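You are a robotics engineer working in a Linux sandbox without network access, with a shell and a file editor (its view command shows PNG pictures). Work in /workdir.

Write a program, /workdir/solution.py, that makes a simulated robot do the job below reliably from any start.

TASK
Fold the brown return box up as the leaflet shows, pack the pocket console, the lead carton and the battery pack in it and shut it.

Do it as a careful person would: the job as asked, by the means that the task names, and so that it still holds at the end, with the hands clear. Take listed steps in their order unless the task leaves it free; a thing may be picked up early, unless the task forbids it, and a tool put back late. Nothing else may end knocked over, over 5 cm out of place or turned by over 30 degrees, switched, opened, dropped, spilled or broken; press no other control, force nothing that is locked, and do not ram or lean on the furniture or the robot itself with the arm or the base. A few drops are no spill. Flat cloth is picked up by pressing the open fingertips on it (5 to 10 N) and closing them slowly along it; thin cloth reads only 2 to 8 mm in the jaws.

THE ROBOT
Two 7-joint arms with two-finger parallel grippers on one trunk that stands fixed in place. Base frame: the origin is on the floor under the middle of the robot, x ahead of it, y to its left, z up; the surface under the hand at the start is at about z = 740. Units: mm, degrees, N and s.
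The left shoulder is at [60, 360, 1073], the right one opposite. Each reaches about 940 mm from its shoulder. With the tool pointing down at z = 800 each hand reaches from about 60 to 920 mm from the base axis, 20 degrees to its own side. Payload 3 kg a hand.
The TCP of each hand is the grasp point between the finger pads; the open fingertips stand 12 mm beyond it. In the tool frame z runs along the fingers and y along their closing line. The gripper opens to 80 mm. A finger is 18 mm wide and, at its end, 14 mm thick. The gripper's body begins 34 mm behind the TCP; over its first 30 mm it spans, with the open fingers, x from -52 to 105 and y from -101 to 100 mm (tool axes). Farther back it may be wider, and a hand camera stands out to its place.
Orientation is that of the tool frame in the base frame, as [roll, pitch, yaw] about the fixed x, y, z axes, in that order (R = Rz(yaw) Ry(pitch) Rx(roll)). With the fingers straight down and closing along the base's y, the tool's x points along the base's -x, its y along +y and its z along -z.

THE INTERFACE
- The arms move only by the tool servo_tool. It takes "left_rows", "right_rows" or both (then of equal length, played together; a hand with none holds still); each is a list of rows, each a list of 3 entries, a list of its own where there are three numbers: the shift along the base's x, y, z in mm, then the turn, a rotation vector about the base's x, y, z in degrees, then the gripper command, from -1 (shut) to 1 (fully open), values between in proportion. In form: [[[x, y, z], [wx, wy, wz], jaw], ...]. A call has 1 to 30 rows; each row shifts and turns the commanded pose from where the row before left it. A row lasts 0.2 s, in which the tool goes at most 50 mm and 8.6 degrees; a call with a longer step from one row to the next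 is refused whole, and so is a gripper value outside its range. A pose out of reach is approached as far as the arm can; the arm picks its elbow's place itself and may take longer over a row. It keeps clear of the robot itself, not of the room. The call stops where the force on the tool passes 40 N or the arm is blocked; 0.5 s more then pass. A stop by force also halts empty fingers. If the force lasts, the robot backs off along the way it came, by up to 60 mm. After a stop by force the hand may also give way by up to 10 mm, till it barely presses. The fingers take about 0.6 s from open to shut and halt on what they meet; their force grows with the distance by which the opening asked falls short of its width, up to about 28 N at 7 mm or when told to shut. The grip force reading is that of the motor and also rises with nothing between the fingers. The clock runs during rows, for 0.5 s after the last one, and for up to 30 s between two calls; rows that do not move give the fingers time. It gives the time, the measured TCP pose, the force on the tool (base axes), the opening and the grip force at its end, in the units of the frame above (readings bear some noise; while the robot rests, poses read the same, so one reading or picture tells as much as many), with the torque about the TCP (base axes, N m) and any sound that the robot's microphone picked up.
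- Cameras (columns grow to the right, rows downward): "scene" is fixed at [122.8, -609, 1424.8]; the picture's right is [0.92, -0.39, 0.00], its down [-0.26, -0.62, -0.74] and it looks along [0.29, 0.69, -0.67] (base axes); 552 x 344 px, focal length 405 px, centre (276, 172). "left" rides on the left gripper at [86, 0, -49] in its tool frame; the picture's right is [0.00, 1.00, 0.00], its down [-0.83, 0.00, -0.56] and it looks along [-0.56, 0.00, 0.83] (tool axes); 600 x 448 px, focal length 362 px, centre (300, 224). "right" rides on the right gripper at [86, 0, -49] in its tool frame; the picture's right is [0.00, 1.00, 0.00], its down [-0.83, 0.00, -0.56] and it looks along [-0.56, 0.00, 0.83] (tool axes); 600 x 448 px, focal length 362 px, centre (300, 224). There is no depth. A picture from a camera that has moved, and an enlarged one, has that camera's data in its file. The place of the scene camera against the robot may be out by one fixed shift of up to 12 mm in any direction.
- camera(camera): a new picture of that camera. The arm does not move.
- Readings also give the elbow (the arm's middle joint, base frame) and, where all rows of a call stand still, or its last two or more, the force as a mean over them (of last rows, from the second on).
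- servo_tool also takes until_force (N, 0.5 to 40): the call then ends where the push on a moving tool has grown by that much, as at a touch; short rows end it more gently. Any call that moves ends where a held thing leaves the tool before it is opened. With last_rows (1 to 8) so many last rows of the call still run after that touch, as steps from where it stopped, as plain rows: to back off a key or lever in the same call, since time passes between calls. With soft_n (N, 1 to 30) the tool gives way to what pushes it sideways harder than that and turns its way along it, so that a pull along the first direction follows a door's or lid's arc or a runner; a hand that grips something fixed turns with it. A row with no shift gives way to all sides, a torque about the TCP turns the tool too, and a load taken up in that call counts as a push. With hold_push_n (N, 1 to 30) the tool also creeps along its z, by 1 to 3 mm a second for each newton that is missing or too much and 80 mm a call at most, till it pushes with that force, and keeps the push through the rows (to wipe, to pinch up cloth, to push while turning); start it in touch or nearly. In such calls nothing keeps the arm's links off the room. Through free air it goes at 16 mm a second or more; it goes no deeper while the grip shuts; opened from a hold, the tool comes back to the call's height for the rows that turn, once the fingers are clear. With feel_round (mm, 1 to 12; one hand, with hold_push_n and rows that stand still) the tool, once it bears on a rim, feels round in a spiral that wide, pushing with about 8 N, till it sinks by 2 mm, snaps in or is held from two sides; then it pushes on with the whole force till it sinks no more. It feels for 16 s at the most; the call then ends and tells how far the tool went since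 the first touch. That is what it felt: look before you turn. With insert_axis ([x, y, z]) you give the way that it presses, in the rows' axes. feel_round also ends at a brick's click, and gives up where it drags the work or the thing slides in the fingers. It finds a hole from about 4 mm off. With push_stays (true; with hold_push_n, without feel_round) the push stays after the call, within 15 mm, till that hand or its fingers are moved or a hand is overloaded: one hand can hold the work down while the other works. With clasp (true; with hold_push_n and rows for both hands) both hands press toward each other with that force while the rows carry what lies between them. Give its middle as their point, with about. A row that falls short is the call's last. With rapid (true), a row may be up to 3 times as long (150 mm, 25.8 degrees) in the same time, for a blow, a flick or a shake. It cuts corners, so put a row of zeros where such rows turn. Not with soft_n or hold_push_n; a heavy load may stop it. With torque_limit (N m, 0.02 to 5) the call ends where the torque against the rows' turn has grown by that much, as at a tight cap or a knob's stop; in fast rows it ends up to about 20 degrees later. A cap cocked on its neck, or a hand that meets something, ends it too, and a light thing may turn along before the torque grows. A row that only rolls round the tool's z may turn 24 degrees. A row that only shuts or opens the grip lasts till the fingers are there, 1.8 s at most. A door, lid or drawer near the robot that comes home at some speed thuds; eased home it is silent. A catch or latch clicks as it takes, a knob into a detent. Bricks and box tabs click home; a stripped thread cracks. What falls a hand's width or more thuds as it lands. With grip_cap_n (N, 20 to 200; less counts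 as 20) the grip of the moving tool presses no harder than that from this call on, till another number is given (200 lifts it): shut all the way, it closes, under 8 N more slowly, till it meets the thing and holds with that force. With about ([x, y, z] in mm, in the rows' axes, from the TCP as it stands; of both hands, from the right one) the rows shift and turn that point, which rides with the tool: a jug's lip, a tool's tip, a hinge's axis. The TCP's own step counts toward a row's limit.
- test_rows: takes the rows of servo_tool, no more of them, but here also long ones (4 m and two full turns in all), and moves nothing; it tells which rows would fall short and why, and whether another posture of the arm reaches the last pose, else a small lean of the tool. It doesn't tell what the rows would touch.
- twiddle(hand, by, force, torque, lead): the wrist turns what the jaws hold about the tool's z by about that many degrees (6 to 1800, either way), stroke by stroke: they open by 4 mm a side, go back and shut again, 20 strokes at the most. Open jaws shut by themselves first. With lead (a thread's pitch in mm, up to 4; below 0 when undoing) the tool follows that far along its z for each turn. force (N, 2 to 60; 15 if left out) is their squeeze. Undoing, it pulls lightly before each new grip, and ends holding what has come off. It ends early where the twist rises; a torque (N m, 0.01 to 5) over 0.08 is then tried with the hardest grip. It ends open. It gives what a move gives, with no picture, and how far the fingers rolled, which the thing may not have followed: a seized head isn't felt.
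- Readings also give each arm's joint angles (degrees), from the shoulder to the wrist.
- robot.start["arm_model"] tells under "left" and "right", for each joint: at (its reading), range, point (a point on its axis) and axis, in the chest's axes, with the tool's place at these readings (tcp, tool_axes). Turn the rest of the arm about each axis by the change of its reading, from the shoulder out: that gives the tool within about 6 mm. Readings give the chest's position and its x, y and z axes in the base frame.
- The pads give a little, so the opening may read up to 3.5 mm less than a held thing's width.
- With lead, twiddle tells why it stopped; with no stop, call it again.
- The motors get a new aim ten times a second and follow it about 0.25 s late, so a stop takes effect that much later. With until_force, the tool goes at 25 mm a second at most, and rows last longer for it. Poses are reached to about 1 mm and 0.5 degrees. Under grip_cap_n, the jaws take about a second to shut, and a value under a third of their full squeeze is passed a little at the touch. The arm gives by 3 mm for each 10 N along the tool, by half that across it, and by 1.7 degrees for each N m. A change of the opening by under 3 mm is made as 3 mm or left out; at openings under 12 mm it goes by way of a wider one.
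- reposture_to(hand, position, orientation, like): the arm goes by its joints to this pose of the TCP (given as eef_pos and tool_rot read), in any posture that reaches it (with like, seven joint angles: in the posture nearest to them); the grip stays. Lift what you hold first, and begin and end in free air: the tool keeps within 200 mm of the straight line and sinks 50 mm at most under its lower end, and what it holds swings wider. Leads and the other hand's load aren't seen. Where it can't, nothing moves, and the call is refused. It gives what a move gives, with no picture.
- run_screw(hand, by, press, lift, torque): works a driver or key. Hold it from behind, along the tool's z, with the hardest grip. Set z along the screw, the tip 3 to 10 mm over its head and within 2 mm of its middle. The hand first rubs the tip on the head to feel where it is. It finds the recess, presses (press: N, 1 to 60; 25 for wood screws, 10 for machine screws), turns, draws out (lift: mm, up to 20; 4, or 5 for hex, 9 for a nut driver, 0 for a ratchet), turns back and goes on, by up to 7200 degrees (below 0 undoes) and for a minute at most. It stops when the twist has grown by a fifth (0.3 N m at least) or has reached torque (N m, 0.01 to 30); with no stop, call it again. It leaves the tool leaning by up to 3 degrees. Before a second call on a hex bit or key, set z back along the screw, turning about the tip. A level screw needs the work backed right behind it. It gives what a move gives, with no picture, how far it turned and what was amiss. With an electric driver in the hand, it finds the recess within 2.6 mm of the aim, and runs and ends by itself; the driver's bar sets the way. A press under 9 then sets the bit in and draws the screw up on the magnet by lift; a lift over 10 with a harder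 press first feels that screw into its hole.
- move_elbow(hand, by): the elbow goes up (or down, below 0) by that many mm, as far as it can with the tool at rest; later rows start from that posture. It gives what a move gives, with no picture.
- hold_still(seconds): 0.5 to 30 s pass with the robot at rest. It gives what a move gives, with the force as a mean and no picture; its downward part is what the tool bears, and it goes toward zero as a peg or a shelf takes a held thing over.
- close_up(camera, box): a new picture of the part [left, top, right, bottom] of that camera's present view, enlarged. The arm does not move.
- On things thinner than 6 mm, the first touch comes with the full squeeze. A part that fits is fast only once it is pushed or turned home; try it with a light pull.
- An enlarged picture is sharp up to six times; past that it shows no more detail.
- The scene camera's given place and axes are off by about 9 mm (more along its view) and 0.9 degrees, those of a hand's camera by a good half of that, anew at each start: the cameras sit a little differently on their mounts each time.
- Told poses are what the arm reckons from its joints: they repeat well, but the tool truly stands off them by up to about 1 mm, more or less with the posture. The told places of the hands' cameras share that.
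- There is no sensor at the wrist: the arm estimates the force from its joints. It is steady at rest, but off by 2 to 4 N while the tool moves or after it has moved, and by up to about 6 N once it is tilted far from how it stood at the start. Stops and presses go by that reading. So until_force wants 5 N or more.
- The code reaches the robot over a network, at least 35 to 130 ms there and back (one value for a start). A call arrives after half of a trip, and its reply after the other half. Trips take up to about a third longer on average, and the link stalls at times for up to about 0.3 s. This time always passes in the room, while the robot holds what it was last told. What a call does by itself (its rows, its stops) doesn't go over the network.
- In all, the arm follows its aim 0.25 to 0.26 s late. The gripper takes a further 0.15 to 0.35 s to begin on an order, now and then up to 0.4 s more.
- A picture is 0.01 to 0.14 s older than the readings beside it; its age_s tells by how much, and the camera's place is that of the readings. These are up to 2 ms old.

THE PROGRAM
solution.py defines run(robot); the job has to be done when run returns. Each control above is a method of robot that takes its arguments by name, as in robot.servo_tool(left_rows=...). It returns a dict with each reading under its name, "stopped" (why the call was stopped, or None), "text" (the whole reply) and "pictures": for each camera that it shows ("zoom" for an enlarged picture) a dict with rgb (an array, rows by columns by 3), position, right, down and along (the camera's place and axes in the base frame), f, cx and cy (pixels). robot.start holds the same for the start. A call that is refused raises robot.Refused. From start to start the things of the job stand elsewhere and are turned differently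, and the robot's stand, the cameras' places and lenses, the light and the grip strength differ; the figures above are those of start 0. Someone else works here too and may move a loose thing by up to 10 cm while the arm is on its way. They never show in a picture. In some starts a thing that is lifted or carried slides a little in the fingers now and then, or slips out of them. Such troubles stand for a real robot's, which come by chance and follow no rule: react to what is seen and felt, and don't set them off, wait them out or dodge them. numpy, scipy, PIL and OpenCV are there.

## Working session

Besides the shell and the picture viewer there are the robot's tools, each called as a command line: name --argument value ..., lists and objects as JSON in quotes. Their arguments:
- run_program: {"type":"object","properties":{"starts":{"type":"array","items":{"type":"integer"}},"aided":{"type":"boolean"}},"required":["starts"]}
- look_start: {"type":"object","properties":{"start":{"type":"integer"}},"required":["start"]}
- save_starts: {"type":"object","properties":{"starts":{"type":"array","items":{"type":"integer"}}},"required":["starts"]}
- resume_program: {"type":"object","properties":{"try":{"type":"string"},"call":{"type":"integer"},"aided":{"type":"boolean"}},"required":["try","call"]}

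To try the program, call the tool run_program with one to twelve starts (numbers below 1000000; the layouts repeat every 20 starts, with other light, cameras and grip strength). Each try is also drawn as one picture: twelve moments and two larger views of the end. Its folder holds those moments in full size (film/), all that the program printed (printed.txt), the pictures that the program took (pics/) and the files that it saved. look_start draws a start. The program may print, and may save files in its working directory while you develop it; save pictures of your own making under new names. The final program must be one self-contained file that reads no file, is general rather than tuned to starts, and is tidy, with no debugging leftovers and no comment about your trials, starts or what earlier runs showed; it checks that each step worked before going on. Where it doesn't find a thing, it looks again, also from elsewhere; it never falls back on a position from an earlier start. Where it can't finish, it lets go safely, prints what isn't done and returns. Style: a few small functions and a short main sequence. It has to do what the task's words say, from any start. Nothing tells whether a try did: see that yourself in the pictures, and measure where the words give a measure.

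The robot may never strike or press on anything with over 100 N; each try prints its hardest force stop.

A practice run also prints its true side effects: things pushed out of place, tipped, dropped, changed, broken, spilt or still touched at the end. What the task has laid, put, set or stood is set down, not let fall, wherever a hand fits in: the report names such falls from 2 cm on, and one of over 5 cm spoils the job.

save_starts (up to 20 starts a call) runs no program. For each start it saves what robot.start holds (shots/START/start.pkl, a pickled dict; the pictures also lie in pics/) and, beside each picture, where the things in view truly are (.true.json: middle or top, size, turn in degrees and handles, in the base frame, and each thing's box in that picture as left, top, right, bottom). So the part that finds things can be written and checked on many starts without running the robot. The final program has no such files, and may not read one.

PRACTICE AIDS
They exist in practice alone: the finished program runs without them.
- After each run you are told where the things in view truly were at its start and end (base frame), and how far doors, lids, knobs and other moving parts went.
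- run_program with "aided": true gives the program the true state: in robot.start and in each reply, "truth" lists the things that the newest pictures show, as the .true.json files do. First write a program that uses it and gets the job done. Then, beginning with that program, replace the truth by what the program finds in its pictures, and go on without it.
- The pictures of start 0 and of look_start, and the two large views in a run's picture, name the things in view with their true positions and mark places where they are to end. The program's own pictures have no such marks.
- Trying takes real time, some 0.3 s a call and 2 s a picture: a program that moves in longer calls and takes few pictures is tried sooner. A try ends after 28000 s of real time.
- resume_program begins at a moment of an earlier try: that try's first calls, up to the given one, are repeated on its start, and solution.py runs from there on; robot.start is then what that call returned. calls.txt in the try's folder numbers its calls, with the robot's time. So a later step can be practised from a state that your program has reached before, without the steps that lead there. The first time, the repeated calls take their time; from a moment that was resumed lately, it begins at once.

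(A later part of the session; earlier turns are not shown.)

```bash
cd /workdir; cat solution.py | sed -n 1,420p
```

```text
"""Folds the brown return box, packs the console, the carton and the battery in it and shuts it.

The folds follow the leaflet's order. Card springs back, so each crease is bent past its place and held.
The wings are folded with the lid laid back on the table; the lid is then raised again.

Lengths are in mm, angles in degrees. The box frame has its origin on the table under the middle of
the base: u runs along the front wall, away from the robot, v towards the lid and z up.
"""
from collections import namedtuple
from contextlib import contextmanager, suppress

import cv2
import numpy as np
from scipy import ndimage, optimize
from scipy.spatial.transform import Rotation

TABLE = 740.0
WRIST = 207.0  # from the TCP back to the wrist
HANDS = ("left", "right")
SIDE = {"left": 1, "right": -1}
OTHER = {"left": "right", "right": "left"}
Pose = namedtuple("Pose", "p R gap")


class Trouble(Exception):
    """A step did not work."""


# ---------------------------------------------------------------- geometry

def unit(angle):
    return np.array([np.cos(np.radians(angle)), np.sin(np.radians(angle))])


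def turn(vector):
    return cv2.Rodrigues(np.radians(np.asarray(vector, float)))[0]


def turn_between(start, end):
    return Rotation.from_matrix(end @ start.T).as_rotvec(degrees=True)


def wrap(angle, period=360):
    return (angle + period / 2) % period - period / 2


def tool(heading=180, lean=0, roll=0):
    """Fingers down, camera towards heading; the hand leans away from the camera and rolls sideways."""
    return turn([0, 0, heading]) @ turn([roll, 0, 0]) @ turn([0, -lean, 0]) @ np.diag([1.0, -1, -1])


def put(point, R, gap, part=(0, 0, 12)):
    """The pose that brings a part of the hand (in tool axes; the fingertips' middle) to a point."""
    return Pose(np.asarray(point, float) - R @ np.asarray(part, float), R, gap)


def shifted(pose, by=(0, 0, 0), gap=None):
    return Pose(pose.p + by, pose.R, pose.gap if gap is None else gap)


def raised(pose, height):
    return shifted(pose, (0, 0, max(height - pose.p[2], 0)))


def to_base(place, points):
    """Points of a frame on the table at place (x, y, yaw), in the base frame."""
    return np.asarray(points, float) @ turn([0, 0, place[2]]).T + [place[0], place[1], TABLE]


def to_frame(place, points):
    return (np.asarray(points, float) - [place[0], place[1], TABLE]) @ turn([0, 0, place[2]])


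def block(xs, ys, zs):
    return np.array([[(x, y, z) for x, y in ((xs[0], ys[0]), (xs[1], ys[0]), (xs[1], ys[1]), (xs[0], ys[1]))]
                     for z in zs], float)


# ---------------------------------------------------------------- the box

def strip(half, v0, v1, end=None):
    return [(-half, v0), (half, v0), (end or half, v1), (-(end or half), v1)]


def make_panels():
    """Name -> (parent, a point of the crease, its axis, outline on the flat blank)."""
    panels = {
        "base": (None, (0, 0), (1, 0), strip(96.5, -76.5, 76.5)),
        "front": ("base", (0, -76.5), (-1, 0), strip(98, -76.5, -127.5)),
        "top": ("front", (0, -127.5), (-1, 0), strip(94, -127.5, -134.5)),
        "inner": ("top", (0, -134.5), (-1, 0), strip(94, -134.5, -183, 91.5)),
        "back": ("base", (0, 76.5), (1, 0), strip(96.5, 76.5, 127.5)),
        "lid": ("back", (0, 127.5), (1, 0), strip(93, 127.5, 270.5)),
        "flap": ("lid", (0, 270.5), (1, 0), strip(87.5, 270.5, 314.5, 75.5)),
    }
    for name, s in (("near", -1), ("far", 1)):
        def mirrored(points, t=1):
            return [(s * u, t * v) for u, v in points]
        panels[name + " tab"] = ("inner", (0, -183), (-1, 0), mirrored([(36, -183), (71, -183), (71, -186), (36, -186)]))
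        panels[name + " side"] = ("base", (s * 96.5, 0), (0, -s), mirrored([(96.5, -73), (148, -73), (148, 73), (96.5, 73)]))
        panels[name + " wing"] = ("lid", (s * 91.5, 0), (0, -s), mirrored(
            [(91.5, 133), (103, 137), (116, 148), (135.5, 181), (135.5, 249), (91.5, 265.5)]))
        for end, t in (("front", -1), ("back", 1)):
            panels[f"{name} {end} ear"] = (name + " side", (0, t * 73), (t, 0), mirrored(
                [(99, 73), (146, 73), (146, 113), (136, 132.7), (99, 132.7)], t))
    return panels


PANELS = make_panels()
PLACE = ("x", "y", "yaw")


def place_of(state):
    return np.array([state[key] for key in PLACE])


def along_lid(back, lid, distance=143):
    """The place (v, z) in the lid's card at a distance from its crease, for these two crease angles."""
    return np.array([76.5, 1.5]) + 51 * unit(back) + distance * unit(back + lid)


def box_solids(state):
    """Both faces of every panel in the base frame, for a state of place and crease angles."""
    frames, solids = {None: (np.eye(3), np.zeros(3))}, []
    for name, (parent, point, axis, outline) in PANELS.items():
        R, shift = frames[parent]
        own, pivot = turn(np.array([*axis, 0]) * state.get(name, 0)), np.array([*point, 1.5])
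        frames[name] = R, shift = R @ own, R @ (pivot - own @ pivot) + shift
        faces = np.array([[(u, v, z) for u, v in outline] for z in (0, 3)])
        solids.append(to_base(place_of(state), faces @ R.T + shift))
    return solids


# ---------------------------------------------------------------- the arms

class Arms:
    """Moves the hands through poses that are given in a frame on the table (self.place)."""

    def __init__(self, robot):
        self.robot, self.now, self.heard = robot, robot.start, ""
        self.place = np.zeros(3)
        self.aim = {hand: self.measured(hand) for hand in HANDS}
        self.shoulders = {hand: np.add(self.now["arm_model"][hand]["point"][0], self.now["chest position"]) for hand in HANDS}

    def measured(self, hand):
        R = Rotation.from_euler("xyz", self.now[hand + "_tool_rot"], degrees=True).as_matrix()
        return Pose(np.array(self.now[hand + "_eef_pos"], float), R, self.opening(hand))

    def opening(self, hand):
        return self.now[hand + "_opening"]

    def joints(self, hand):
        return self.now[hand + "_joint angles"]

    def local(self, pose):
        return Pose(to_frame(self.place, pose.p), turn([0, 0, -self.place[2]]) @ pose.R, pose.gap)

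    def world(self, pose):
        return Pose(to_base(self.place, pose.p), turn([0, 0, self.place[2]]) @ pose.R, pose.gap)

    def at(self, hand):
        return self.local(self.measured(hand))

    def aimed(self, hand):
        return self.local(self.aim[hand])

    def force(self, hand):
        return np.array(self.now[hand + "_force"]) @ turn([0, 0, self.place[2]])

    def note(self, reply):
        self.now = reply
        self.heard += str(reply.get("heard") or "")

    def resync(self, hand):
        self.aim[hand] = self.measured(hand)._replace(gap=self.aim[hand].gap)

    def steps(self, hand, path, mm, deg):
        """The path, cut into base frame poses that lie a row apart."""
        last, poses = self.aim[hand], []
        for goal in map(self.world, path):
            shift, spin = goal.p - last.p, turn_between(last.R, goal.R)
            count = int(max(np.linalg.norm(shift) / mm, np.linalg.norm(spin) / deg)) + 1
            poses += [Pose(last.p + shift * k, turn(spin * k) @ last.R, goal.gap) for k in np.arange(1, count + 1) / count]
            last = goal
        return poses

    def rows(self, hand, poses):
        rows = []
        for pose in poses:
            last, self.aim[hand] = self.aim[hand], pose
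            rows.append([(pose.p - last.p).tolist(), turn_between(last.R, pose.R).tolist(),
                         float(np.clip(pose.gap / 40 - 1, -1, 1))])
        return rows

    def move(self, mm=40, deg=8, left=(), right=(), carrying=False, **options):
        """Plays the hands' paths together. False if a touch that was asked for ended them.

        Slow work in touch goes on after a jolt, such as a fingertip gets as it skims the table."""
        jolts = 2 if mm < 7 and "until_force" not in options else 0
        paths = {hand: self.steps(hand, path, mm, deg) for hand, path in zip(HANDS, (left, right)) if len(path)}
        while any(paths.values()):
            count = min(30, max(map(len, paths.values())))
            parts = {hand: (poses + (poses[-1:] or [self.aim[hand]]) * count)[:count] for hand, poses in paths.items()}
            self.note(self.robot.servo_tool(**{hand + "_rows": self.rows(hand, parts[hand]) for hand in parts}, **options))
            stop = self.now["stopped"]
            if stop and (not carrying if "held thing" in stop else jolts > 0):
                paths, jolts = self.remainder(paths, parts), jolts - 1
                continue
            short = [hand for hand in parts if f"{hand} hand out of reach" in self.now["text"]]
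            for hand in HANDS if stop else short:
                self.resync(hand)
            if stop and "until_force" in options:
                return False
            if stop or short:
                raise Trouble(f"a move was stopped: {stop}" if stop else f"the {short[0]} hand fell short")
            paths = {hand: poses[count:] for hand, poses in paths.items()}
        return True

    def remainder(self, paths, parts):
        """What is left of the paths after a jolt, or card that sprang out of the jaws, has ended a call."""
        done = np.argmin(sum(np.linalg.norm([pose.p - self.measured(hand).p for pose in parts[hand]], axis=1)
                             for hand in parts))
        rest = {hand: paths.get(hand, [])[done:] or [self.aim[hand]] for hand in HANDS}
        for hand in HANDS:
            self.resync(hand)
        return {hand: self.steps(hand, [self.local(poses[0])], 2, 4) + poses[1:] for hand, poses in rest.items()}

    def go(self, hand, *path, **options):
        return self.move(**{hand: path}, **options)

    def travel(self, height=115, carrying=False, **goals):
        """Up to a height, across and down to the goals. A hand turns on its own side of the other,
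        and comes nearer only when the other has left."""
        paths = {}
        for hand in set(HANDS) - set(goals):
            self.give_way(hand, goals[OTHER[hand]])
        for hand, goal in goals.items():
            start, end = raised(self.aimed(hand), height), raised(goal, height)
            spin, side = np.linalg.norm(turn_between(start.R, end.R)), SIDE[hand]
            paths[hand] = [start, end, goal]
            if spin > 40:
                fence = side * self.aimed(OTHER[hand]).p[1] + 270
                if len(goals) == 2:
                    fence = (fence + side * start.p[1]) / 2
                spot = (start.p + end.p) / 2
                spot[1] = side * max(side * spot[1], fence)
                spot[0] += max(450 - to_base(self.place, spot)[0], 0)
                turns = [start.R] * int(side * start.p[1] < fence) + [tool()] * int(spin > 140) + [end.R]
                paths[hand][1:1] = [Pose(spot, R, end.gap) for R in turns]
        if len(goals) == 2:
            inward = {hand: SIDE[hand] * (path[-3].p[1] - path[-1].p[1]) > 0 for hand, path in paths.items()}
            self.move(**{hand: path[:-1 - inward[hand]] for hand, path in paths.items()})
            paths = {hand: path[-2:] for hand, path in paths.items()}
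        for path in paths.values():  # short rows, for a soft landing
            path[-1:] = [shifted(path[-1], (0, 0, over)) for over in (60, 45, 30, 15) if path[-1].p[2] + over < height] + path[-1:] * 2
        self.move(carrying=carrying, **paths)
        for hand in goals:
            self.lift_elbow(hand)
        self.trim(carrying, **goals)

    def trim(self, carrying=False, **goals):
        """Touches shift the robot's commanded pose a little; in free air this takes the error out."""
        for hand in goals:
            self.resync(hand)
        off = {hand: [goal] for hand, goal in goals.items() if np.linalg.norm(goal.p - self.at(hand).p) > 1}
        self.move(carrying=carrying, **off)

    def give_way(self, hand, goal):
        """Moves an idle hand aside from the other's goal."""
        idle, side = self.aimed(hand), SIDE[hand]
        lack = min(side * goal.p[1] + 290, 430) - side * idle.p[1]
        if idle.p[2] > 150 and lack > 1:
            self.go(hand, shifted(idle, (0, side * lack, 0)))

    def lift_elbow(self, hand, slack=70):
        """Raises an elbow that has swung out sideways, towards a wall or the other arm."""
        pose, shoulder = self.measured(hand), self.shoulders[hand]
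        reach, elbow = (pose.p - WRIST * pose.R[:, 2] - shoulder)[:2], (self.now[hand + "_elbow"] - shoulder)[:2]
        if abs(reach[0] * elbow[1] - reach[1] * elbow[0]) > slack * np.linalg.norm(reach):
            with suppress(self.robot.Refused):
                self.note(self.robot.move_elbow(hand=hand, by=150))

    def untwist(self, hand):
        """Brings an arm whose joints have wound up back to a plain posture; the hand is in free air."""
        first, _, third, _, fifth = self.joints(hand)[:5]
        if abs(third) > 25 or abs(fifth) > 135:
            pose = self.aim[hand]
            with suppress(self.robot.Refused):
                self.note(self.robot.reposture_to(
                    hand=hand, position=pose.p.tolist(), like=[float(np.clip(first + third, -30, 70)), 10, 0, 130, 0, 50, 20],
                    orientation=Rotation.from_matrix(pose.R).as_euler("xyz", degrees=True).tolist()))
                self.resync(hand)

    def rise(self, hand, height):
        """Takes a hand straight up; with a wrist at its stop that goes only bit by bit."""
        for _ in range(15):
            with suppress(Trouble):
                self.go(hand, raised(self.aimed(hand), height), mm=15)
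            if self.now["stopped"] or self.at(hand).p[2] > height - 5:
                return

    def press(self, hand, pose, force, mm=3):
        """Aims ever deeper under a pose that just touches, till the hand bears down with this force."""
        idle = self.force(hand)[2]
        for depth in (6, 8, 11, 14, 17):
            self.go(hand, shifted(pose, (0, 0, -depth)), mm=mm)
            if self.force(hand)[2] - idle > force:
                return

    def grip(self, hand, gap, **options):
        self.go(hand, shifted(self.aimed(hand), gap=gap), mm=5, **options)
        return self.opening(hand)

    def wait(self, seconds):
        self.note(self.robot.hold_still(seconds=seconds))


# ---------------------------------------------------------------- seeing

# log(R / G) and log(B / G), less those of the green mat
TINTS = {"mat": (0, 0), "grey": (.24, .12), "card": (.44, -.16), "board": (.01, .3), "purple": (.38, .8),
         "orange": (.83, -.62), "teal": (-.45, .14), "yellow": (.42, -.8), "red": (1, -.05)}
CELL = 3.0
GRID = np.stack(np.meshgrid(np.arange(60, 1020, CELL), np.arange(-720, 960, CELL)), -1)


def sample(image, pixels):
    x, y = np.moveaxis(pixels.astype("f4"), -1, 0)
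    return cv2.remap(image.astype("f4"), np.atleast_2d(x), np.atleast_2d(y), cv2.INTER_LINEAR)


def painted(shape, outlines):
    mask = np.zeros(shape, "u1")
    for outline in outlines:
        hull = cv2.convexHull(np.clip(outline, -5e3, 5e3).reshape(-1, 2).astype("f4"))
        cv2.fillConvexPoly(mask, np.round(hull * 8).astype("i4"), 1, shift=3)
    return mask


class Shot:
    """A picture of a hand's camera. Its mount (turn and shift against the told place) is shared."""

    def __init__(self, picture, mount):
        self.picture, self.mount = picture, mount
        self.axes = np.array([picture[key] for key in ("right", "down", "along")]).T
        rgb = cv2.GaussianBlur(picture["rgb"].astype("f4"), (0, 0), .8) + 4
        self.light, self.tint = rgb.max(-1), np.log(rgb[..., [0, 2]] / rgb[..., 1:2])

    def greens(self):
        return self.tint[(self.tint.sum(-1) < -.22) & (self.light > 35)]

    def sort_tints(self, mat):
        self.tint -= mat
        self.kind = np.argmin([((self.tint - np.float32(tint)) ** 2).sum(-1) for tint in TINTS.values()], 0)
        shade = (self.shows("orange", "yellow") > 0) & (self.light < .75 * np.median(self.light))
        self.kind[shade] = list(TINTS).index("card")
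        self.kind[self.light < 22] = -1

    def shows(self, *kinds):
        return np.isin(self.kind, [list(TINTS).index(kind) for kind in kinds]).astype("f4")

    def pixels(self, points):
        seen = ((points - self.picture["position"]) @ self.axes - self.mount[3:]) @ turn(self.mount[:3])
        centre = np.array([self.picture["cx"], self.picture["cy"]]) - .5
        return self.picture["f"] * seen[..., :2] / np.maximum(seen[..., 2:], 20) + centre

    def from_above(self, image, height=0):
        return sample(image, self.pixels(np.dstack([GRID, np.full(GRID.shape[:2], TABLE + height)])))

    def silhouette(self, solids):
        return painted(self.light.shape, map(self.pixels, solids))

    def rim(self, solids):
        """Points along the outline of the solids: their weights on the corners, pixels and normals."""
        corners = self.pixels(np.concatenate([solid.reshape(-1, 3) for solid in solids]))
        weights, normals, first = [], [], 0
        for solid in solids:
            own = corners[first:first + solid.size // 3].astype("f4")
            hull = first + cv2.convexHull(own, returnPoints=False)[:, 0]
            first += len(own)
            for a, b in zip(hull, np.roll(hull, -1)):
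                along = corners[b] - corners[a]
                length = np.linalg.norm(along)
                for t in np.arange(3, min(length, 1500) - 2, 5) / max(length, 1):
                    weights.append(np.bincount([a, b], [1 - t, t], len(corners)))
                    normals.append([along[1] / length, -along[0] / length])
        weights, normals = np.reshape(weights, (-1, len(corners))), np.reshape(normals, (-1, 2))
        pixels = self.pixels(weights @ np.concatenate([solid.reshape(-1, 3) for solid in solids]))
        keep = ((pixels > 6) & (pixels < np.array(self.light.shape[::-1]) - 7)).all(1)
        if keep.any():
            keep &= sample(self.silhouette(solids), pixels[:, None] + normals[:, None] * [[2.5], [5]]).max(1) < .3
        return weights[keep], pixels[keep], normals[keep]

    def edges(self, solids, look, span):
        """The edges found within span pixels of that outline: weights, pixels and normals."""
        weights, pixels, normals = self.rim(solids)
        if not len(pixels):
            return weights, pixels, normals
        steps = np.arange(-span - 3, span + 3.1, .5)
        lines = pixels[:, None] + normals[:, None] * steps[:, None]
        level, inside, outside = (sample(image, lines) for image in look)
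        drop = (level[:, 4:-8] - level[:, 8:-4]) * (inside[:, :-12] > .6) * (outside[:, 12:] > .6)
        best = np.argmax(drop * np.exp(-(steps[6:-6] / span) ** 2 / 2), 1)
        near = np.maximum(drop - drop[np.arange(len(best)), best, None] / 2, 0) * (abs(np.arange(drop.shape[1]) - best[:, None]) < 6)
        found = near.max(1) > .07
        offsets = near[found] @ steps[6:-6] / near[found].sum(1)
        return weights[found], pixels[found] + normals[found] * offsets[:, None], normals[found]


def view(target, heading=180, tilt=10, distance=370, gap=0):
    """The pose in which the hand's camera looks at a target, tilted from straight down."""
    R = tool(heading, 34 - tilt)
    return put(np.array(target) - distance * R @ [-.56, 0, .83], R, gap, (86, 0, -49))


def table_map(shots, *kinds, height=0):
    return np.max([shot.from_above(shot.shows(*kinds), height) for shot in shots], 0)


def card_look(shot):
```

```bash
cd /workdir; cat solution.py | sed -n 420,860p
```

```text
def card_look(shot):
    """A level that drops at the edge of card, what counts as inside and what as outside."""
    card = shot.shows("card")
    return shot.tint[..., 0] - .6 * shot.tint[..., 1], card, shot.shows("mat", "board") * ~ndimage.binary_fill_holes(card)


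def mismatch(mask, look):
    """Counts a silhouette's pixels, those that show bare table, and those of its card that lie outside it."""
    _, card, outside = look
    labels, _ = ndimage.label(ndimage.binary_opening(card, iterations=2))
    joined = np.isin(labels, labels[(mask > 0) & (labels > 0)])
    return mask.sum(), (mask * outside).sum(), (joined & ~ndimage.binary_dilation(mask, iterations=5)).sum()


def settle(shots, looks, solids_of, states, ranges):
    """Coarse fit: takes the likeliest state and tries each entry over its range for the best silhouette."""
    gains = [inside - outside for _, inside, outside in looks]

    def cover(trial):
        solids = solids_of(trial)
        return sum(float((shot.silhouette(solids) * gain).sum()) for shot, gain in zip(shots, gains))

    state = max(states, key=cover)
    for scale in (1, .25):
        for key, reach in ranges.items():
            values = state[key] + np.linspace(-1, 1, 9 if key in PLACE else 31) * reach * scale
            if key not in PLACE:  # only an ear can also bend outward
                values = np.unique(values.clip(-70 if "ear" in key.split() else 0, 115))
            trials = [dict(state, **{key: value}) for value in values]
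            state = max(trials, key=lambda trial: cover(trial) - 30 * abs(trial[key] - state[key]) / reach)
    return state


def fit(shots, looks, solids_of, state, ranges, mounts=()):
    """Fine fit of the state, and of the camera mounts if given, to the edges in the shots."""
    keys = list(ranges)
    start = np.concatenate([[state[key] for key in keys], *(0 * mount for mount in mounts)])
    slack = np.concatenate([list(ranges.values()), *([.3, .3, .3, 2, 2, 2] for _ in mounts)])
    values = np.concatenate([start[:len(keys)], *mounts])
    limit = slack * np.where(np.arange(len(slack)) < len(keys), 1, 20)

    def solids_at(values):
        for mount, part in zip(mounts, values[len(keys):].reshape(-1, 6)):
            mount[:] = part
        return solids_of(dict(state, **dict(zip(keys, values))))

    def misses(values):
        corners = np.concatenate([solid.reshape(-1, 3) for solid in solids_at(values)])
        return np.concatenate([((shot.pixels(weights @ corners) - pixels) * normals).sum(1)
                               for shot, (weights, pixels, normals) in zip(shots, edges)] + [(values - start) / slack])

    for span in (14, 7, 4, 3):
        edges = [shot.edges(solids_at(values), look, span) for shot, look in zip(shots, looks)]
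        values = optimize.least_squares(misses, values, loss="cauchy", f_scale=span / 5, x_scale=slack, max_nfev=8,
                                        bounds=(start - limit, start + limit)).x
    support = np.sum(abs(misses(values)[:-len(values)]) < 1.5)
    return dict(state, **dict(zip(keys, values))), support


def best_match(gain, solids_of, yaws):
    """The place where the solids' footprint gathers most of a map of gains, and its mean gain."""
    results = []
    for yaw in yaws:
        outlines = [solid[..., :2] / CELL for solid in solids_of(dict(x=0, y=0, yaw=yaw))]
        radius = int(max(abs(outline).max() for outline in outlines)) + 2
        template = painted((2 * radius + 1,) * 2, [outline + radius for outline in outlines]).astype("f4")
        scores = cv2.filter2D(gain, -1, template, borderType=cv2.BORDER_CONSTANT)
        cell = np.unravel_index(scores.argmax(), scores.shape)
        results.append((scores[cell] / template.sum(), *GRID[cell], yaw))
    score, *place = max(results)
    return dict(zip(PLACE, place)), score


# ---------------------------------------------------------------- knowing where things are

class Job:
    """The robot and what it knows: its cameras' mounts, the box's state and the room on the table."""

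    def __init__(self, robot):
        self.robot, self.arms = robot, Arms(robot)
        self.mounts, self.mats = {hand: np.zeros(6) for hand in HANDS}, {}
        self.box, self.room = {}, {}

    def shoot(self, hand):
        shot = Shot(self.robot.camera(camera=hand)["pictures"][hand], self.mounts[hand])
        shot.sort_tints(self.mats.setdefault(hand, np.median(shot.greens(), 0)))
        return shot

    def shoot_from(self, **poses):
        self.arms.travel(height=240 if self.box.get("back", 0) > 15 else 130, **poses)
        for hand in poses:
            self.arms.untwist(hand)
        return [self.shoot(hand) for hand in poses]

    def search(self, shots):
        gain = table_map(shots, "card") - 2 * table_map(shots, "mat", "board")
        self.box, score = best_match(gain, box_solids, range(-180, 180, 4))
        return score

    def measure(self, shots, creases=(), shapes=({},), mounts=()):
        """Fits the box's place and these creases to the shots. False if it doesn't explain them."""
        looks, place = [card_look(shot) for shot in shots], dict(x=14, y=14, yaw=5)
        states = [{**dict.fromkeys(creases, 0), **self.box, **shape} for shape in shapes]
        self.box = settle(shots, looks, box_solids, states, {**place, **dict.fromkeys(creases, 150)})
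        self.box, support = fit(shots, looks, box_solids, self.box, {**place, **dict.fromkeys(creases, 20)}, mounts)
        solids = box_solids(self.box)
        area, bare, spare = np.sum([mismatch(shot.silhouette(solids), look) for shot, look in zip(shots, looks)], 0)
        return support > 60 and bare < .05 * area and spare < .12 * area

    def look(self, *creases, v=70, shapes=({},)):
        """Measures the box from above and from the front, and searches for it if it has moved. Gives the shots."""
        def guesses(offsets):
            return [{**known, **shape, **dict(zip(PLACE, self.arms.place + offset))} for shape in shapes for offset in offsets]

        known, astray = self.box, np.mgrid[-120:121:30, -120:121:30, -30:31:15].reshape(3, -1).T
        for aside in (0, 0, 90, -90):
            with recovering(self):
                shots = self.shoot_from(left=view((0, v + aside, 0)), right=view((0, v + aside - 70, 0), 264, 45))
                found = self.measure(shots, creases, guesses([0])) or self.measure(shots, creases, guesses(astray))
                moved = np.linalg.norm(place_of(self.box)[:2] - self.arms.place[:2])
                self.arms.place = place_of(self.box)
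                if found and moved < 15:
                    return shots
        raise Trouble("the box is not seen clearly")

    def survey(self):
        """Finds the flat blank, calibrates the cameras on it and maps the table."""
        shots = []
        for lean, x, y in ((28, 450, 210), (0, 500, 210), (28, 600, 330)):
            shots += self.shoot_from(**{hand: Pose(np.array([x, SIDE[hand] * y, 330]), tool(180, lean), 0)
                                        for hand in HANDS})
            if len(shots) > 2 and self.search(shots) > .6:
                break
        else:
            raise Trouble("the flat box is not found")
        self.measure(shots)
        self.arms.place = np.array([*to_base(place_of(self.box), (0, 40, 0))[:2], 0])
        aside = Pose(np.array([-40, -400, 330]), tool(), 0)
        self.arms.travel(right=aside)
        for target, heading, tilt in (((0, -30, 0), 115, 25), ((0, 10, 0), 235, 20), ((0, 290, 0), 265, 42)):
            shots += self.shoot_from(left=view(target, heading, tilt))
        shots += self.shoot_from(left=view((0, 40, 0)), right=view((0, -40, 0), 250, 45))
        if not self.measure(shots, mounts=list(self.mounts.values())):
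            raise Trouble("the flat box does not match the leaflet's")
        self.arms.place = place_of(self.box)
        self.map_room(shots)

    def map_room(self, shots):
        """Signed distances to the table's near edge, to the order board and to tall things."""
        def largest(mask):
            labels, _ = ndimage.label(ndimage.binary_opening(mask, iterations=2))
            return labels == np.bincount(labels[labels > 0], minlength=2)[1:].argmax() + 1

        def distance(mask):
            return CELL * (ndimage.distance_transform_edt(~mask) - ndimage.distance_transform_edt(mask))

        mat = table_map(shots, "mat") > .5
        blank = painted(mat.shape, [(solid[..., :2] - GRID[0, 0]) / CELL for solid in box_solids(self.box)]) > 0
        free = largest(mat | ndimage.binary_dilation(blank, iterations=3))
        near_mat = ndimage.binary_fill_holes(ndimage.binary_dilation(free, iterations=8))
        blue = largest((table_map(shots, "board", height=8) > .5) & near_mat)
        board = painted(mat.shape, [np.argwhere(blue)[:, ::-1]] if blue.any() else []) > 0
        rows = (free & mat).sum(1) > 40
        edge = np.percentile(GRID[0, (free & mat)[rows].argmax(1), 0], 25) - CELL / 2
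        self.room = {"edge": GRID[..., 0] - edge, "board": distance(board),
                     "tall": distance(~free & ~ndimage.binary_dilation(board, iterations=5) & (GRID[..., 0] > edge + 150))}

    def room_at(self, kind, points):
        return sample(self.room[kind], (np.asarray(points)[..., :2] - GRID[0, 0]) / CELL)


# ---------------------------------------------------------------- making room to work

LEANING = tool(-90, 30)
OUTWARD = tool(-90, -10)

# What each stage needs, in the box frame: points on the table, a fingertip's place that is either
# clear on it or clear off it, points off the board, points clear of tall things, poses in reach and
# clear of the other arm's foot, and the turn that suits the wrists.
FRONT_RIM = [(-150, 0), (-150, -130), (-92, -186), (-46, -186), (0, -186), (46, -186), (92, -186), (150, -130), (150, 0)]
TRAY_NEEDS = dict(
    edge=[(-100, -76), (-100, 76), (-55, -170), (-55, 210)], finger=(-160, -30), board=FRONT_RIM + [(-28, -228), (0, -228)],
    tall=[(210, -150), (210, -75), (210, 0), (210, 75), (210, 150), (140, 250), (80, 315), (60, 430)],
    left=[((-120, 115, 38), tool()), ((120, 0, 12), tool()), ((0, 200, 12), LEANING)],
    right=[((105, -85, 38), tool()), ((-15, -60, 60), tool()), ((-15, -215, 12), tool())], yaw=-5)
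LID_NEEDS = dict(
    edge=[(-100, -76), (-100, 76), (-75, 270), (-50, 335)], finger=(-148, 200),
    board=[(-105, -88), (-35, -88), (35, -88), (105, -88), (-105, 0), (105, 0)],
    tall=[(160, -80), (160, 30), (200, 110), (200, 215), (200, 320), (40, 430), (40, 560)],
    left=[((-20, 330, 150), tool(180, 0, 60)), ((-20, 257, 30), tool(180, 0, -26)), ((-20, 90, 200), tool()),
          ((130, 215, 12), tool())],
    right=[((-45, 180, 18), tool(90, 40)), ((-72, 212, 30), OUTWARD), ((-160, 194, 28), OUTWARD),
           ((45, 28, 100), tool()), ((10, -125, 60), tool(90, 70))], yaw=3)


def margins(job, needs, places):
    """By how many mm each place (x, y, yaw) meets the tightest of the needs."""
    def turned(vectors):
        u, v = np.asarray(vectors, float).reshape(-1, 2).T
        cos, sin = unit(places[:, 2:])
        return np.dstack([u * cos - v * sin, u * sin + v * cos])

    def room(kind, points):
        return job.room_at(kind, places[:, None, :2] + turned(points))

    parts = [room(kind, needs[kind]).min(1) for kind in ("edge", "board", "tall")]
    parts.append(abs(room("edge", needs["finger"])[:, 0]) - 8)
    for hand in HANDS:
        for point, R in needs[hand]:
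            wrist = point - WRIST * R[:, 2]
            arm = np.insert(places[:, :2] + turned(wrist[:2])[:, 0], 2, TABLE + wrist[2], 1) - job.arms.shoulders[hand]
            along = (arm * np.insert(turned(R[:2, 2])[:, 0], 2, R[2, 2], 1)).sum(1)
            stretch = np.hypot(np.sqrt((arm ** 2).sum(1) - along ** 2) - 88, along)
            apart = np.linalg.norm(places[:, :2] + turned(point[:2])[:, 0] - job.arms.shoulders[OTHER[hand]][:2], axis=1)
            parts += [700 - stretch, stretch - 235, apart - 208]
    return np.min(parts, 0)


def make_room(job, needs, slide, slack=4):
    """Slides the box to where a stage can be done, unless it lies well enough."""
    places = np.mgrid[380:660:6, -40:300:6, -15:13:3].reshape(3, -1).T.astype(float)

    def merit(places):
        way = np.linalg.norm(places[:, :2] - job.arms.place[:2], axis=1)
        return np.minimum(margins(job, needs, places), 16) - .6 * abs(places[:, 2] - needs["yaw"]) - .03 * way

    for _ in range(3):
        merits = merit(places)
        if merit(job.arms.place[None])[0] > merits.max() - slack:
            return
        with recovering(job):
            slide(job, np.linspace(job.arms.place, places[merits.argmax()], 9))
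            job.arms.place = places[merits.argmax()]
        job.look()


def slide_blank(job, way):
    """Moves the flat blank along a way of places, under the fingertips of both hands."""
    for bow in range(0, 81, 20):
        bent = way + np.outer(np.sin(np.linspace(0, np.pi, len(way))), (0, bow, 0))
        if job.room_at("board", [to_base(place, np.insert(FRONT_RIM, 2, 0, 1)) for place in bent[1:-1]]).min() > 6:
            way = bent
            break
    spots, paths = {"left": (25, 190, -1), "right": (0, -70, -1)}, {}
    for hand, spot in spots.items():
        R = tool(180 - way[0][2], 0, 15 * SIDE[hand])
        paths[hand] = [put(to_frame(way[0], to_base(place, spot)), R, 0, (0, 14 * SIDE[hand], 12)) for place in way]
    job.arms.travel(**{hand: shifted(path[0], (0, 0, 12)) for hand, path in paths.items()})
    job.arms.move(mm=3, **{hand: path[:1] for hand, path in paths.items()})
    job.arms.move(mm=10, **paths)


def slide_tray(job, way):
    """Moves the tray along a way of places, by its front wall."""
    grip = Pose(np.array([0, -73, 42]), tool(), 40)
    job.arms.travel(right=grip)
    job.arms.grip("right", 0)
    job.arms.go("right", *(Pose(to_frame(way[0], to_base(place, grip.p)), tool(180 + place[2] - way[0][2]), 0)
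                           for place in way), mm=12, deg=3)
    job.arms.grip("right", 40)


def pin(job, hand, u, v, R, gap=70, top=3, force=18):
    """Presses the card down with the fingertips."""
    lowest = (-9 * np.sign(R[2, 0].round(2)), 0, 12)
    job.arms.travel(height=top + 90, **{hand: put((u, v, top + 5), R, gap, lowest)})
    job.arms.press(hand, put((u, v, top), R, gap, lowest), force)


# ---------------------------------------------------------------- folding

class Finger:
    """Poses of a hand that pushes a panel up about its crease, which lies at `at` and faces `out`."""

    def __init__(self, hand, at, out, length, R, part, gap=0, lowest=-5):
        self.hand, self.length, self.R, self.part, self.gap, self.lowest = hand, length, R, part, gap, lowest
        self.at, self.out = np.array([*at, 0]), np.array([*unit(out), 0])

    def pose(self, reach, height):
        return put(self.at + self.out * reach + [0, 0, max(height, self.lowest)], self.R, self.gap, self.part)

    def arc(self, angles, inset):
        radius = self.length - inset
        return [self.pose(radius * cos + 1.5 * sin, 1.5 + radius * sin - 1.5 * cos) for cos, sin in map(unit, angles)]


def touch_down(arms, finger, height):
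    """Brings the fingertip down to the table, gently, a little way off the panel's edge."""
    arms.go(finger.hand, finger.pose(finger.length + 8, height + 5), mm=15)
    arms.go(finger.hand, finger.pose(finger.length + 7, height), mm=1.2)


def catch_edge(arms, finger, sink):
    """Pushes a fingertip along the table against a flat panel's edge; gives how far it had to aim."""
    hand, length = finger.hand, finger.length
    arms.travel(height=80, **{hand: finger.pose(length + 8, 15)})
    touch_down(arms, finger, .5 - sink)
    arms.go(hand, finger.pose(length + 4, .5 - sink), mm=2)
    idle = arms.force(hand) @ finger.out
    for inset in range(5, 14, 2):
        arms.go(hand, finger.pose(length - inset, -sink), mm=3)
        if arms.force(hand) @ finger.out - idle > 7:
            break
    return inset


def pry_up(arms, finger, sink):
    """Lifts a flat panel by friction on its edge, then again from below, so that it stays ajar."""
    inset = catch_edge(arms, finger, sink)
    arms.go(finger.hand, *finger.arc(range(5, 41, 5), inset), mm=2.5)
    arms.go(finger.hand, finger.pose(finger.length + 8, 27), mm=10)
    touch_down(arms, finger, 1.5)
    arms.go(finger.hand, *finger.arc(range(2, 73, 10), 10), mm=5)
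    arms.go(finger.hand, finger.pose(finger.length + 8, 42), mm=12)


def overbend(arms, finger, peak, seconds):
    """Folds a panel that is ajar far past upright and holds it there, against its spring."""
    arms.travel(height=80, **{finger.hand: finger.pose(finger.length + 11, 15)})
    touch_down(arms, finger, 3)
    arms.go(finger.hand, *finger.arc(range(5, 136, 10), 9), mm=8)
    arms.go(finger.hand, *finger.arc([peak], 9), mm=2)
    arms.wait(seconds)
    arms.go(finger.hand, *finger.arc(range(140, 69, -10), 9), finger.pose(30, 100), mm=12)


class Pair:
    """The two side walls or the two lid wings: the left hand works the far one, the right the near."""

    def __init__(self, kind, crease, length, spots, pins, far_tip, good):
        self.crease, self.length, self.spots, self.pins, self.good = crease, length, spots, pins, good
        self.names = {"left": "far " + kind, "right": "near " + kind}
        far, near = ((crease, spots["left"]), 0, length), ((-crease, spots["right"]), 180, length)
        self.prying = {"left": Finger("left", *far, turn([0, 2.5, 0]) @ LEANING, (-9, -40, 12), 80),
                       "right": Finger("right", *near, OUTWARD, (9, -14, 12))}
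        self.bending = {"left": Finger("left", *far, *far_tip), "right": self.prying["right"]}

    def pinch(self, job, hand, lift=0):
        """Holds an upright panel square and presses it down; its crease may stand off the table by lift."""
        spot = (SIDE[hand] * self.crease, self.spots[hand] + 10 * SIDE[hand], self.length - 11 + lift)
        grip = Pose(np.array(spot), tool(-90, 20 * (hand == "left")), 56)
        job.arms.travel(height=88 + lift, **{hand: grip})
        if job.arms.grip(hand, 0) < 1:
            raise Trouble(f"the {self.names[hand]} is not in the jaws")
        job.arms.go(hand, shifted(grip, (0, 0, -5 - lift), 0), mm=3)

    def release(self, job, hand):
        job.arms.go(hand, shifted(job.arms.aimed(hand), (0, 0, 5)), mm=3)
        job.arms.grip(hand, 40)

    def stand_up(self, job, seconds, *parents):
        """Pries both panels up and overbends them till they stay upright. The other hand holds the box."""
        (low, high), peaks = self.good, dict.fromkeys(HANDS, 160)
        for attempt in range(9):
            angles = {hand: job.box.get(name, 0) for hand, name in self.names.items()}
            if all(low <= angle <= high for angle in angles.values()):
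                return
            flat = [hand for hand in ("right", "left") if angles[hand] < 11]
            short = [hand for hand in HANDS if angles[hand] < low]
            hand = (flat + short + [max(angles, key=angles.get)])[0]
            other, finger = OTHER[hand], (self.prying if flat else self.bending)[hand]
            lift = along_lid(job.box.get("back", 0), job.box.get("lid", 0), self.spots[other] - 127.5)[1] - 1.5
            with recovering(job):
                if hand == "left":
                    job.arms.travel(left=finger.pose(self.length + 8, 90 + lift))
                if angles[other] > 60:
                    self.pinch(job, other, lift)
                else:
                    pin(job, other, *self.pins[other])
                if flat:
                    pry_up(job.arms, finger, .5 + .3 * max(attempt - 1, 0))
                elif short:
                    peaks[hand] += np.clip(low + 2 - angles[hand], 3, 8) * (angles[hand] > 60)
                    overbend(job.arms, finger, peaks[hand], seconds)
                else:
                    self.pinch(job, hand)
                    self.release(job, hand)
                if angles[other] > 60:
                    self.release(job, other)
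            job.look(*parents, *self.names.values(), v=self.spots["left"] / 2 + 60)
        raise Trouble("the panels do not stay upright")


def fold_sides(job):
    pins = {"left": (0, 20, LEANING), "right": (-55, -45, OUTWARD)}
    far_tip = tool(180, 20), (9, 0, 12), 20, 7.5
    Pair("side", 96.5, 51.5, {"left": 20, "right": -30}, pins, far_tip, good=(85, 92)).stand_up(job, 8)


def fold_ear(job, hand, name):
    """Takes an ear from above, twists it far inward and leaves it square to its side wall."""
    side, end = (1 if "far" in name else -1), (1 if "back" in name else -1)
    cos, sin = unit(job.box[name.split()[0] + " side"])
    up, inward = np.array([side * cos, 0, sin]), np.array([-side * sin, 0, cos])

    def at(angle, gap=0):
        along = np.array([0, end * unit(angle)[0], 0]) + unit(angle)[1] * inward
        ahead = -along if name == "near back ear" else along
        R = np.column_stack([ahead, np.cross(-up, ahead), -up])
        return Pose(np.array([side * 96.5, end * 73, 1.5]) + 36.5 * up + 45 * along, R, gap)

    start = job.box[name] + 15
    job.arms.travel(height=90, **{hand: at(start, 80)})
    if job.arms.grip(hand, 0) < 1:
        job.arms.grip(hand, 80)
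        raise Trouble(f"the {name} is not in the jaws")
    job.arms.go(hand, *map(at, np.linspace(start, 145, 10)))
    job.arms.wait(4)
    job.arms.go(hand, *map(at, np.linspace(145, 86, 5)))
    job.arms.grip(hand, 24)
    job.box[name] = 84


def fold_ears(job):
    for hand, end, sides, spot in (("left", "back", ("far", "near"), (0, -155, tool(-90), 60)),
                                   ("right", "front", ("near", "far"), (0, 200, LEANING))):
        names = [f"{side} {end} ear" for side in sides]
        for attempt in range(5):
            job.look("near side", "far side", *names)
            job.box.update({name: min(job.box[name], 86) for name in names})
            open_ears = [name for name in names if job.box[name] < 50]
            if not open_ears:
                break
            with recovering(job):
                pin(job, OTHER[hand], *spot, force=12)
                for name in open_ears:
                    fold_ear(job, hand, name)
        else:
            raise Trouble(f"the {end} ears are not folded in")


STRIP = ("front", "top", "inner")
STRIP_FINGER = Finger("right", (-41, -76.5), -90, 109.5, tool(180, 4), (-9, 14, 12))


def behind_strip(angle, radius, roll=0, gap=0):
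    """The back of the inner fingertip at an angle and radius about the front crease."""
    cos, sin = unit(angle)
    return put((-41, -76.5 - radius * cos, radius * sin), tool(180, 4, -roll), gap, (-9, gap / 2 + 14, 12))
```

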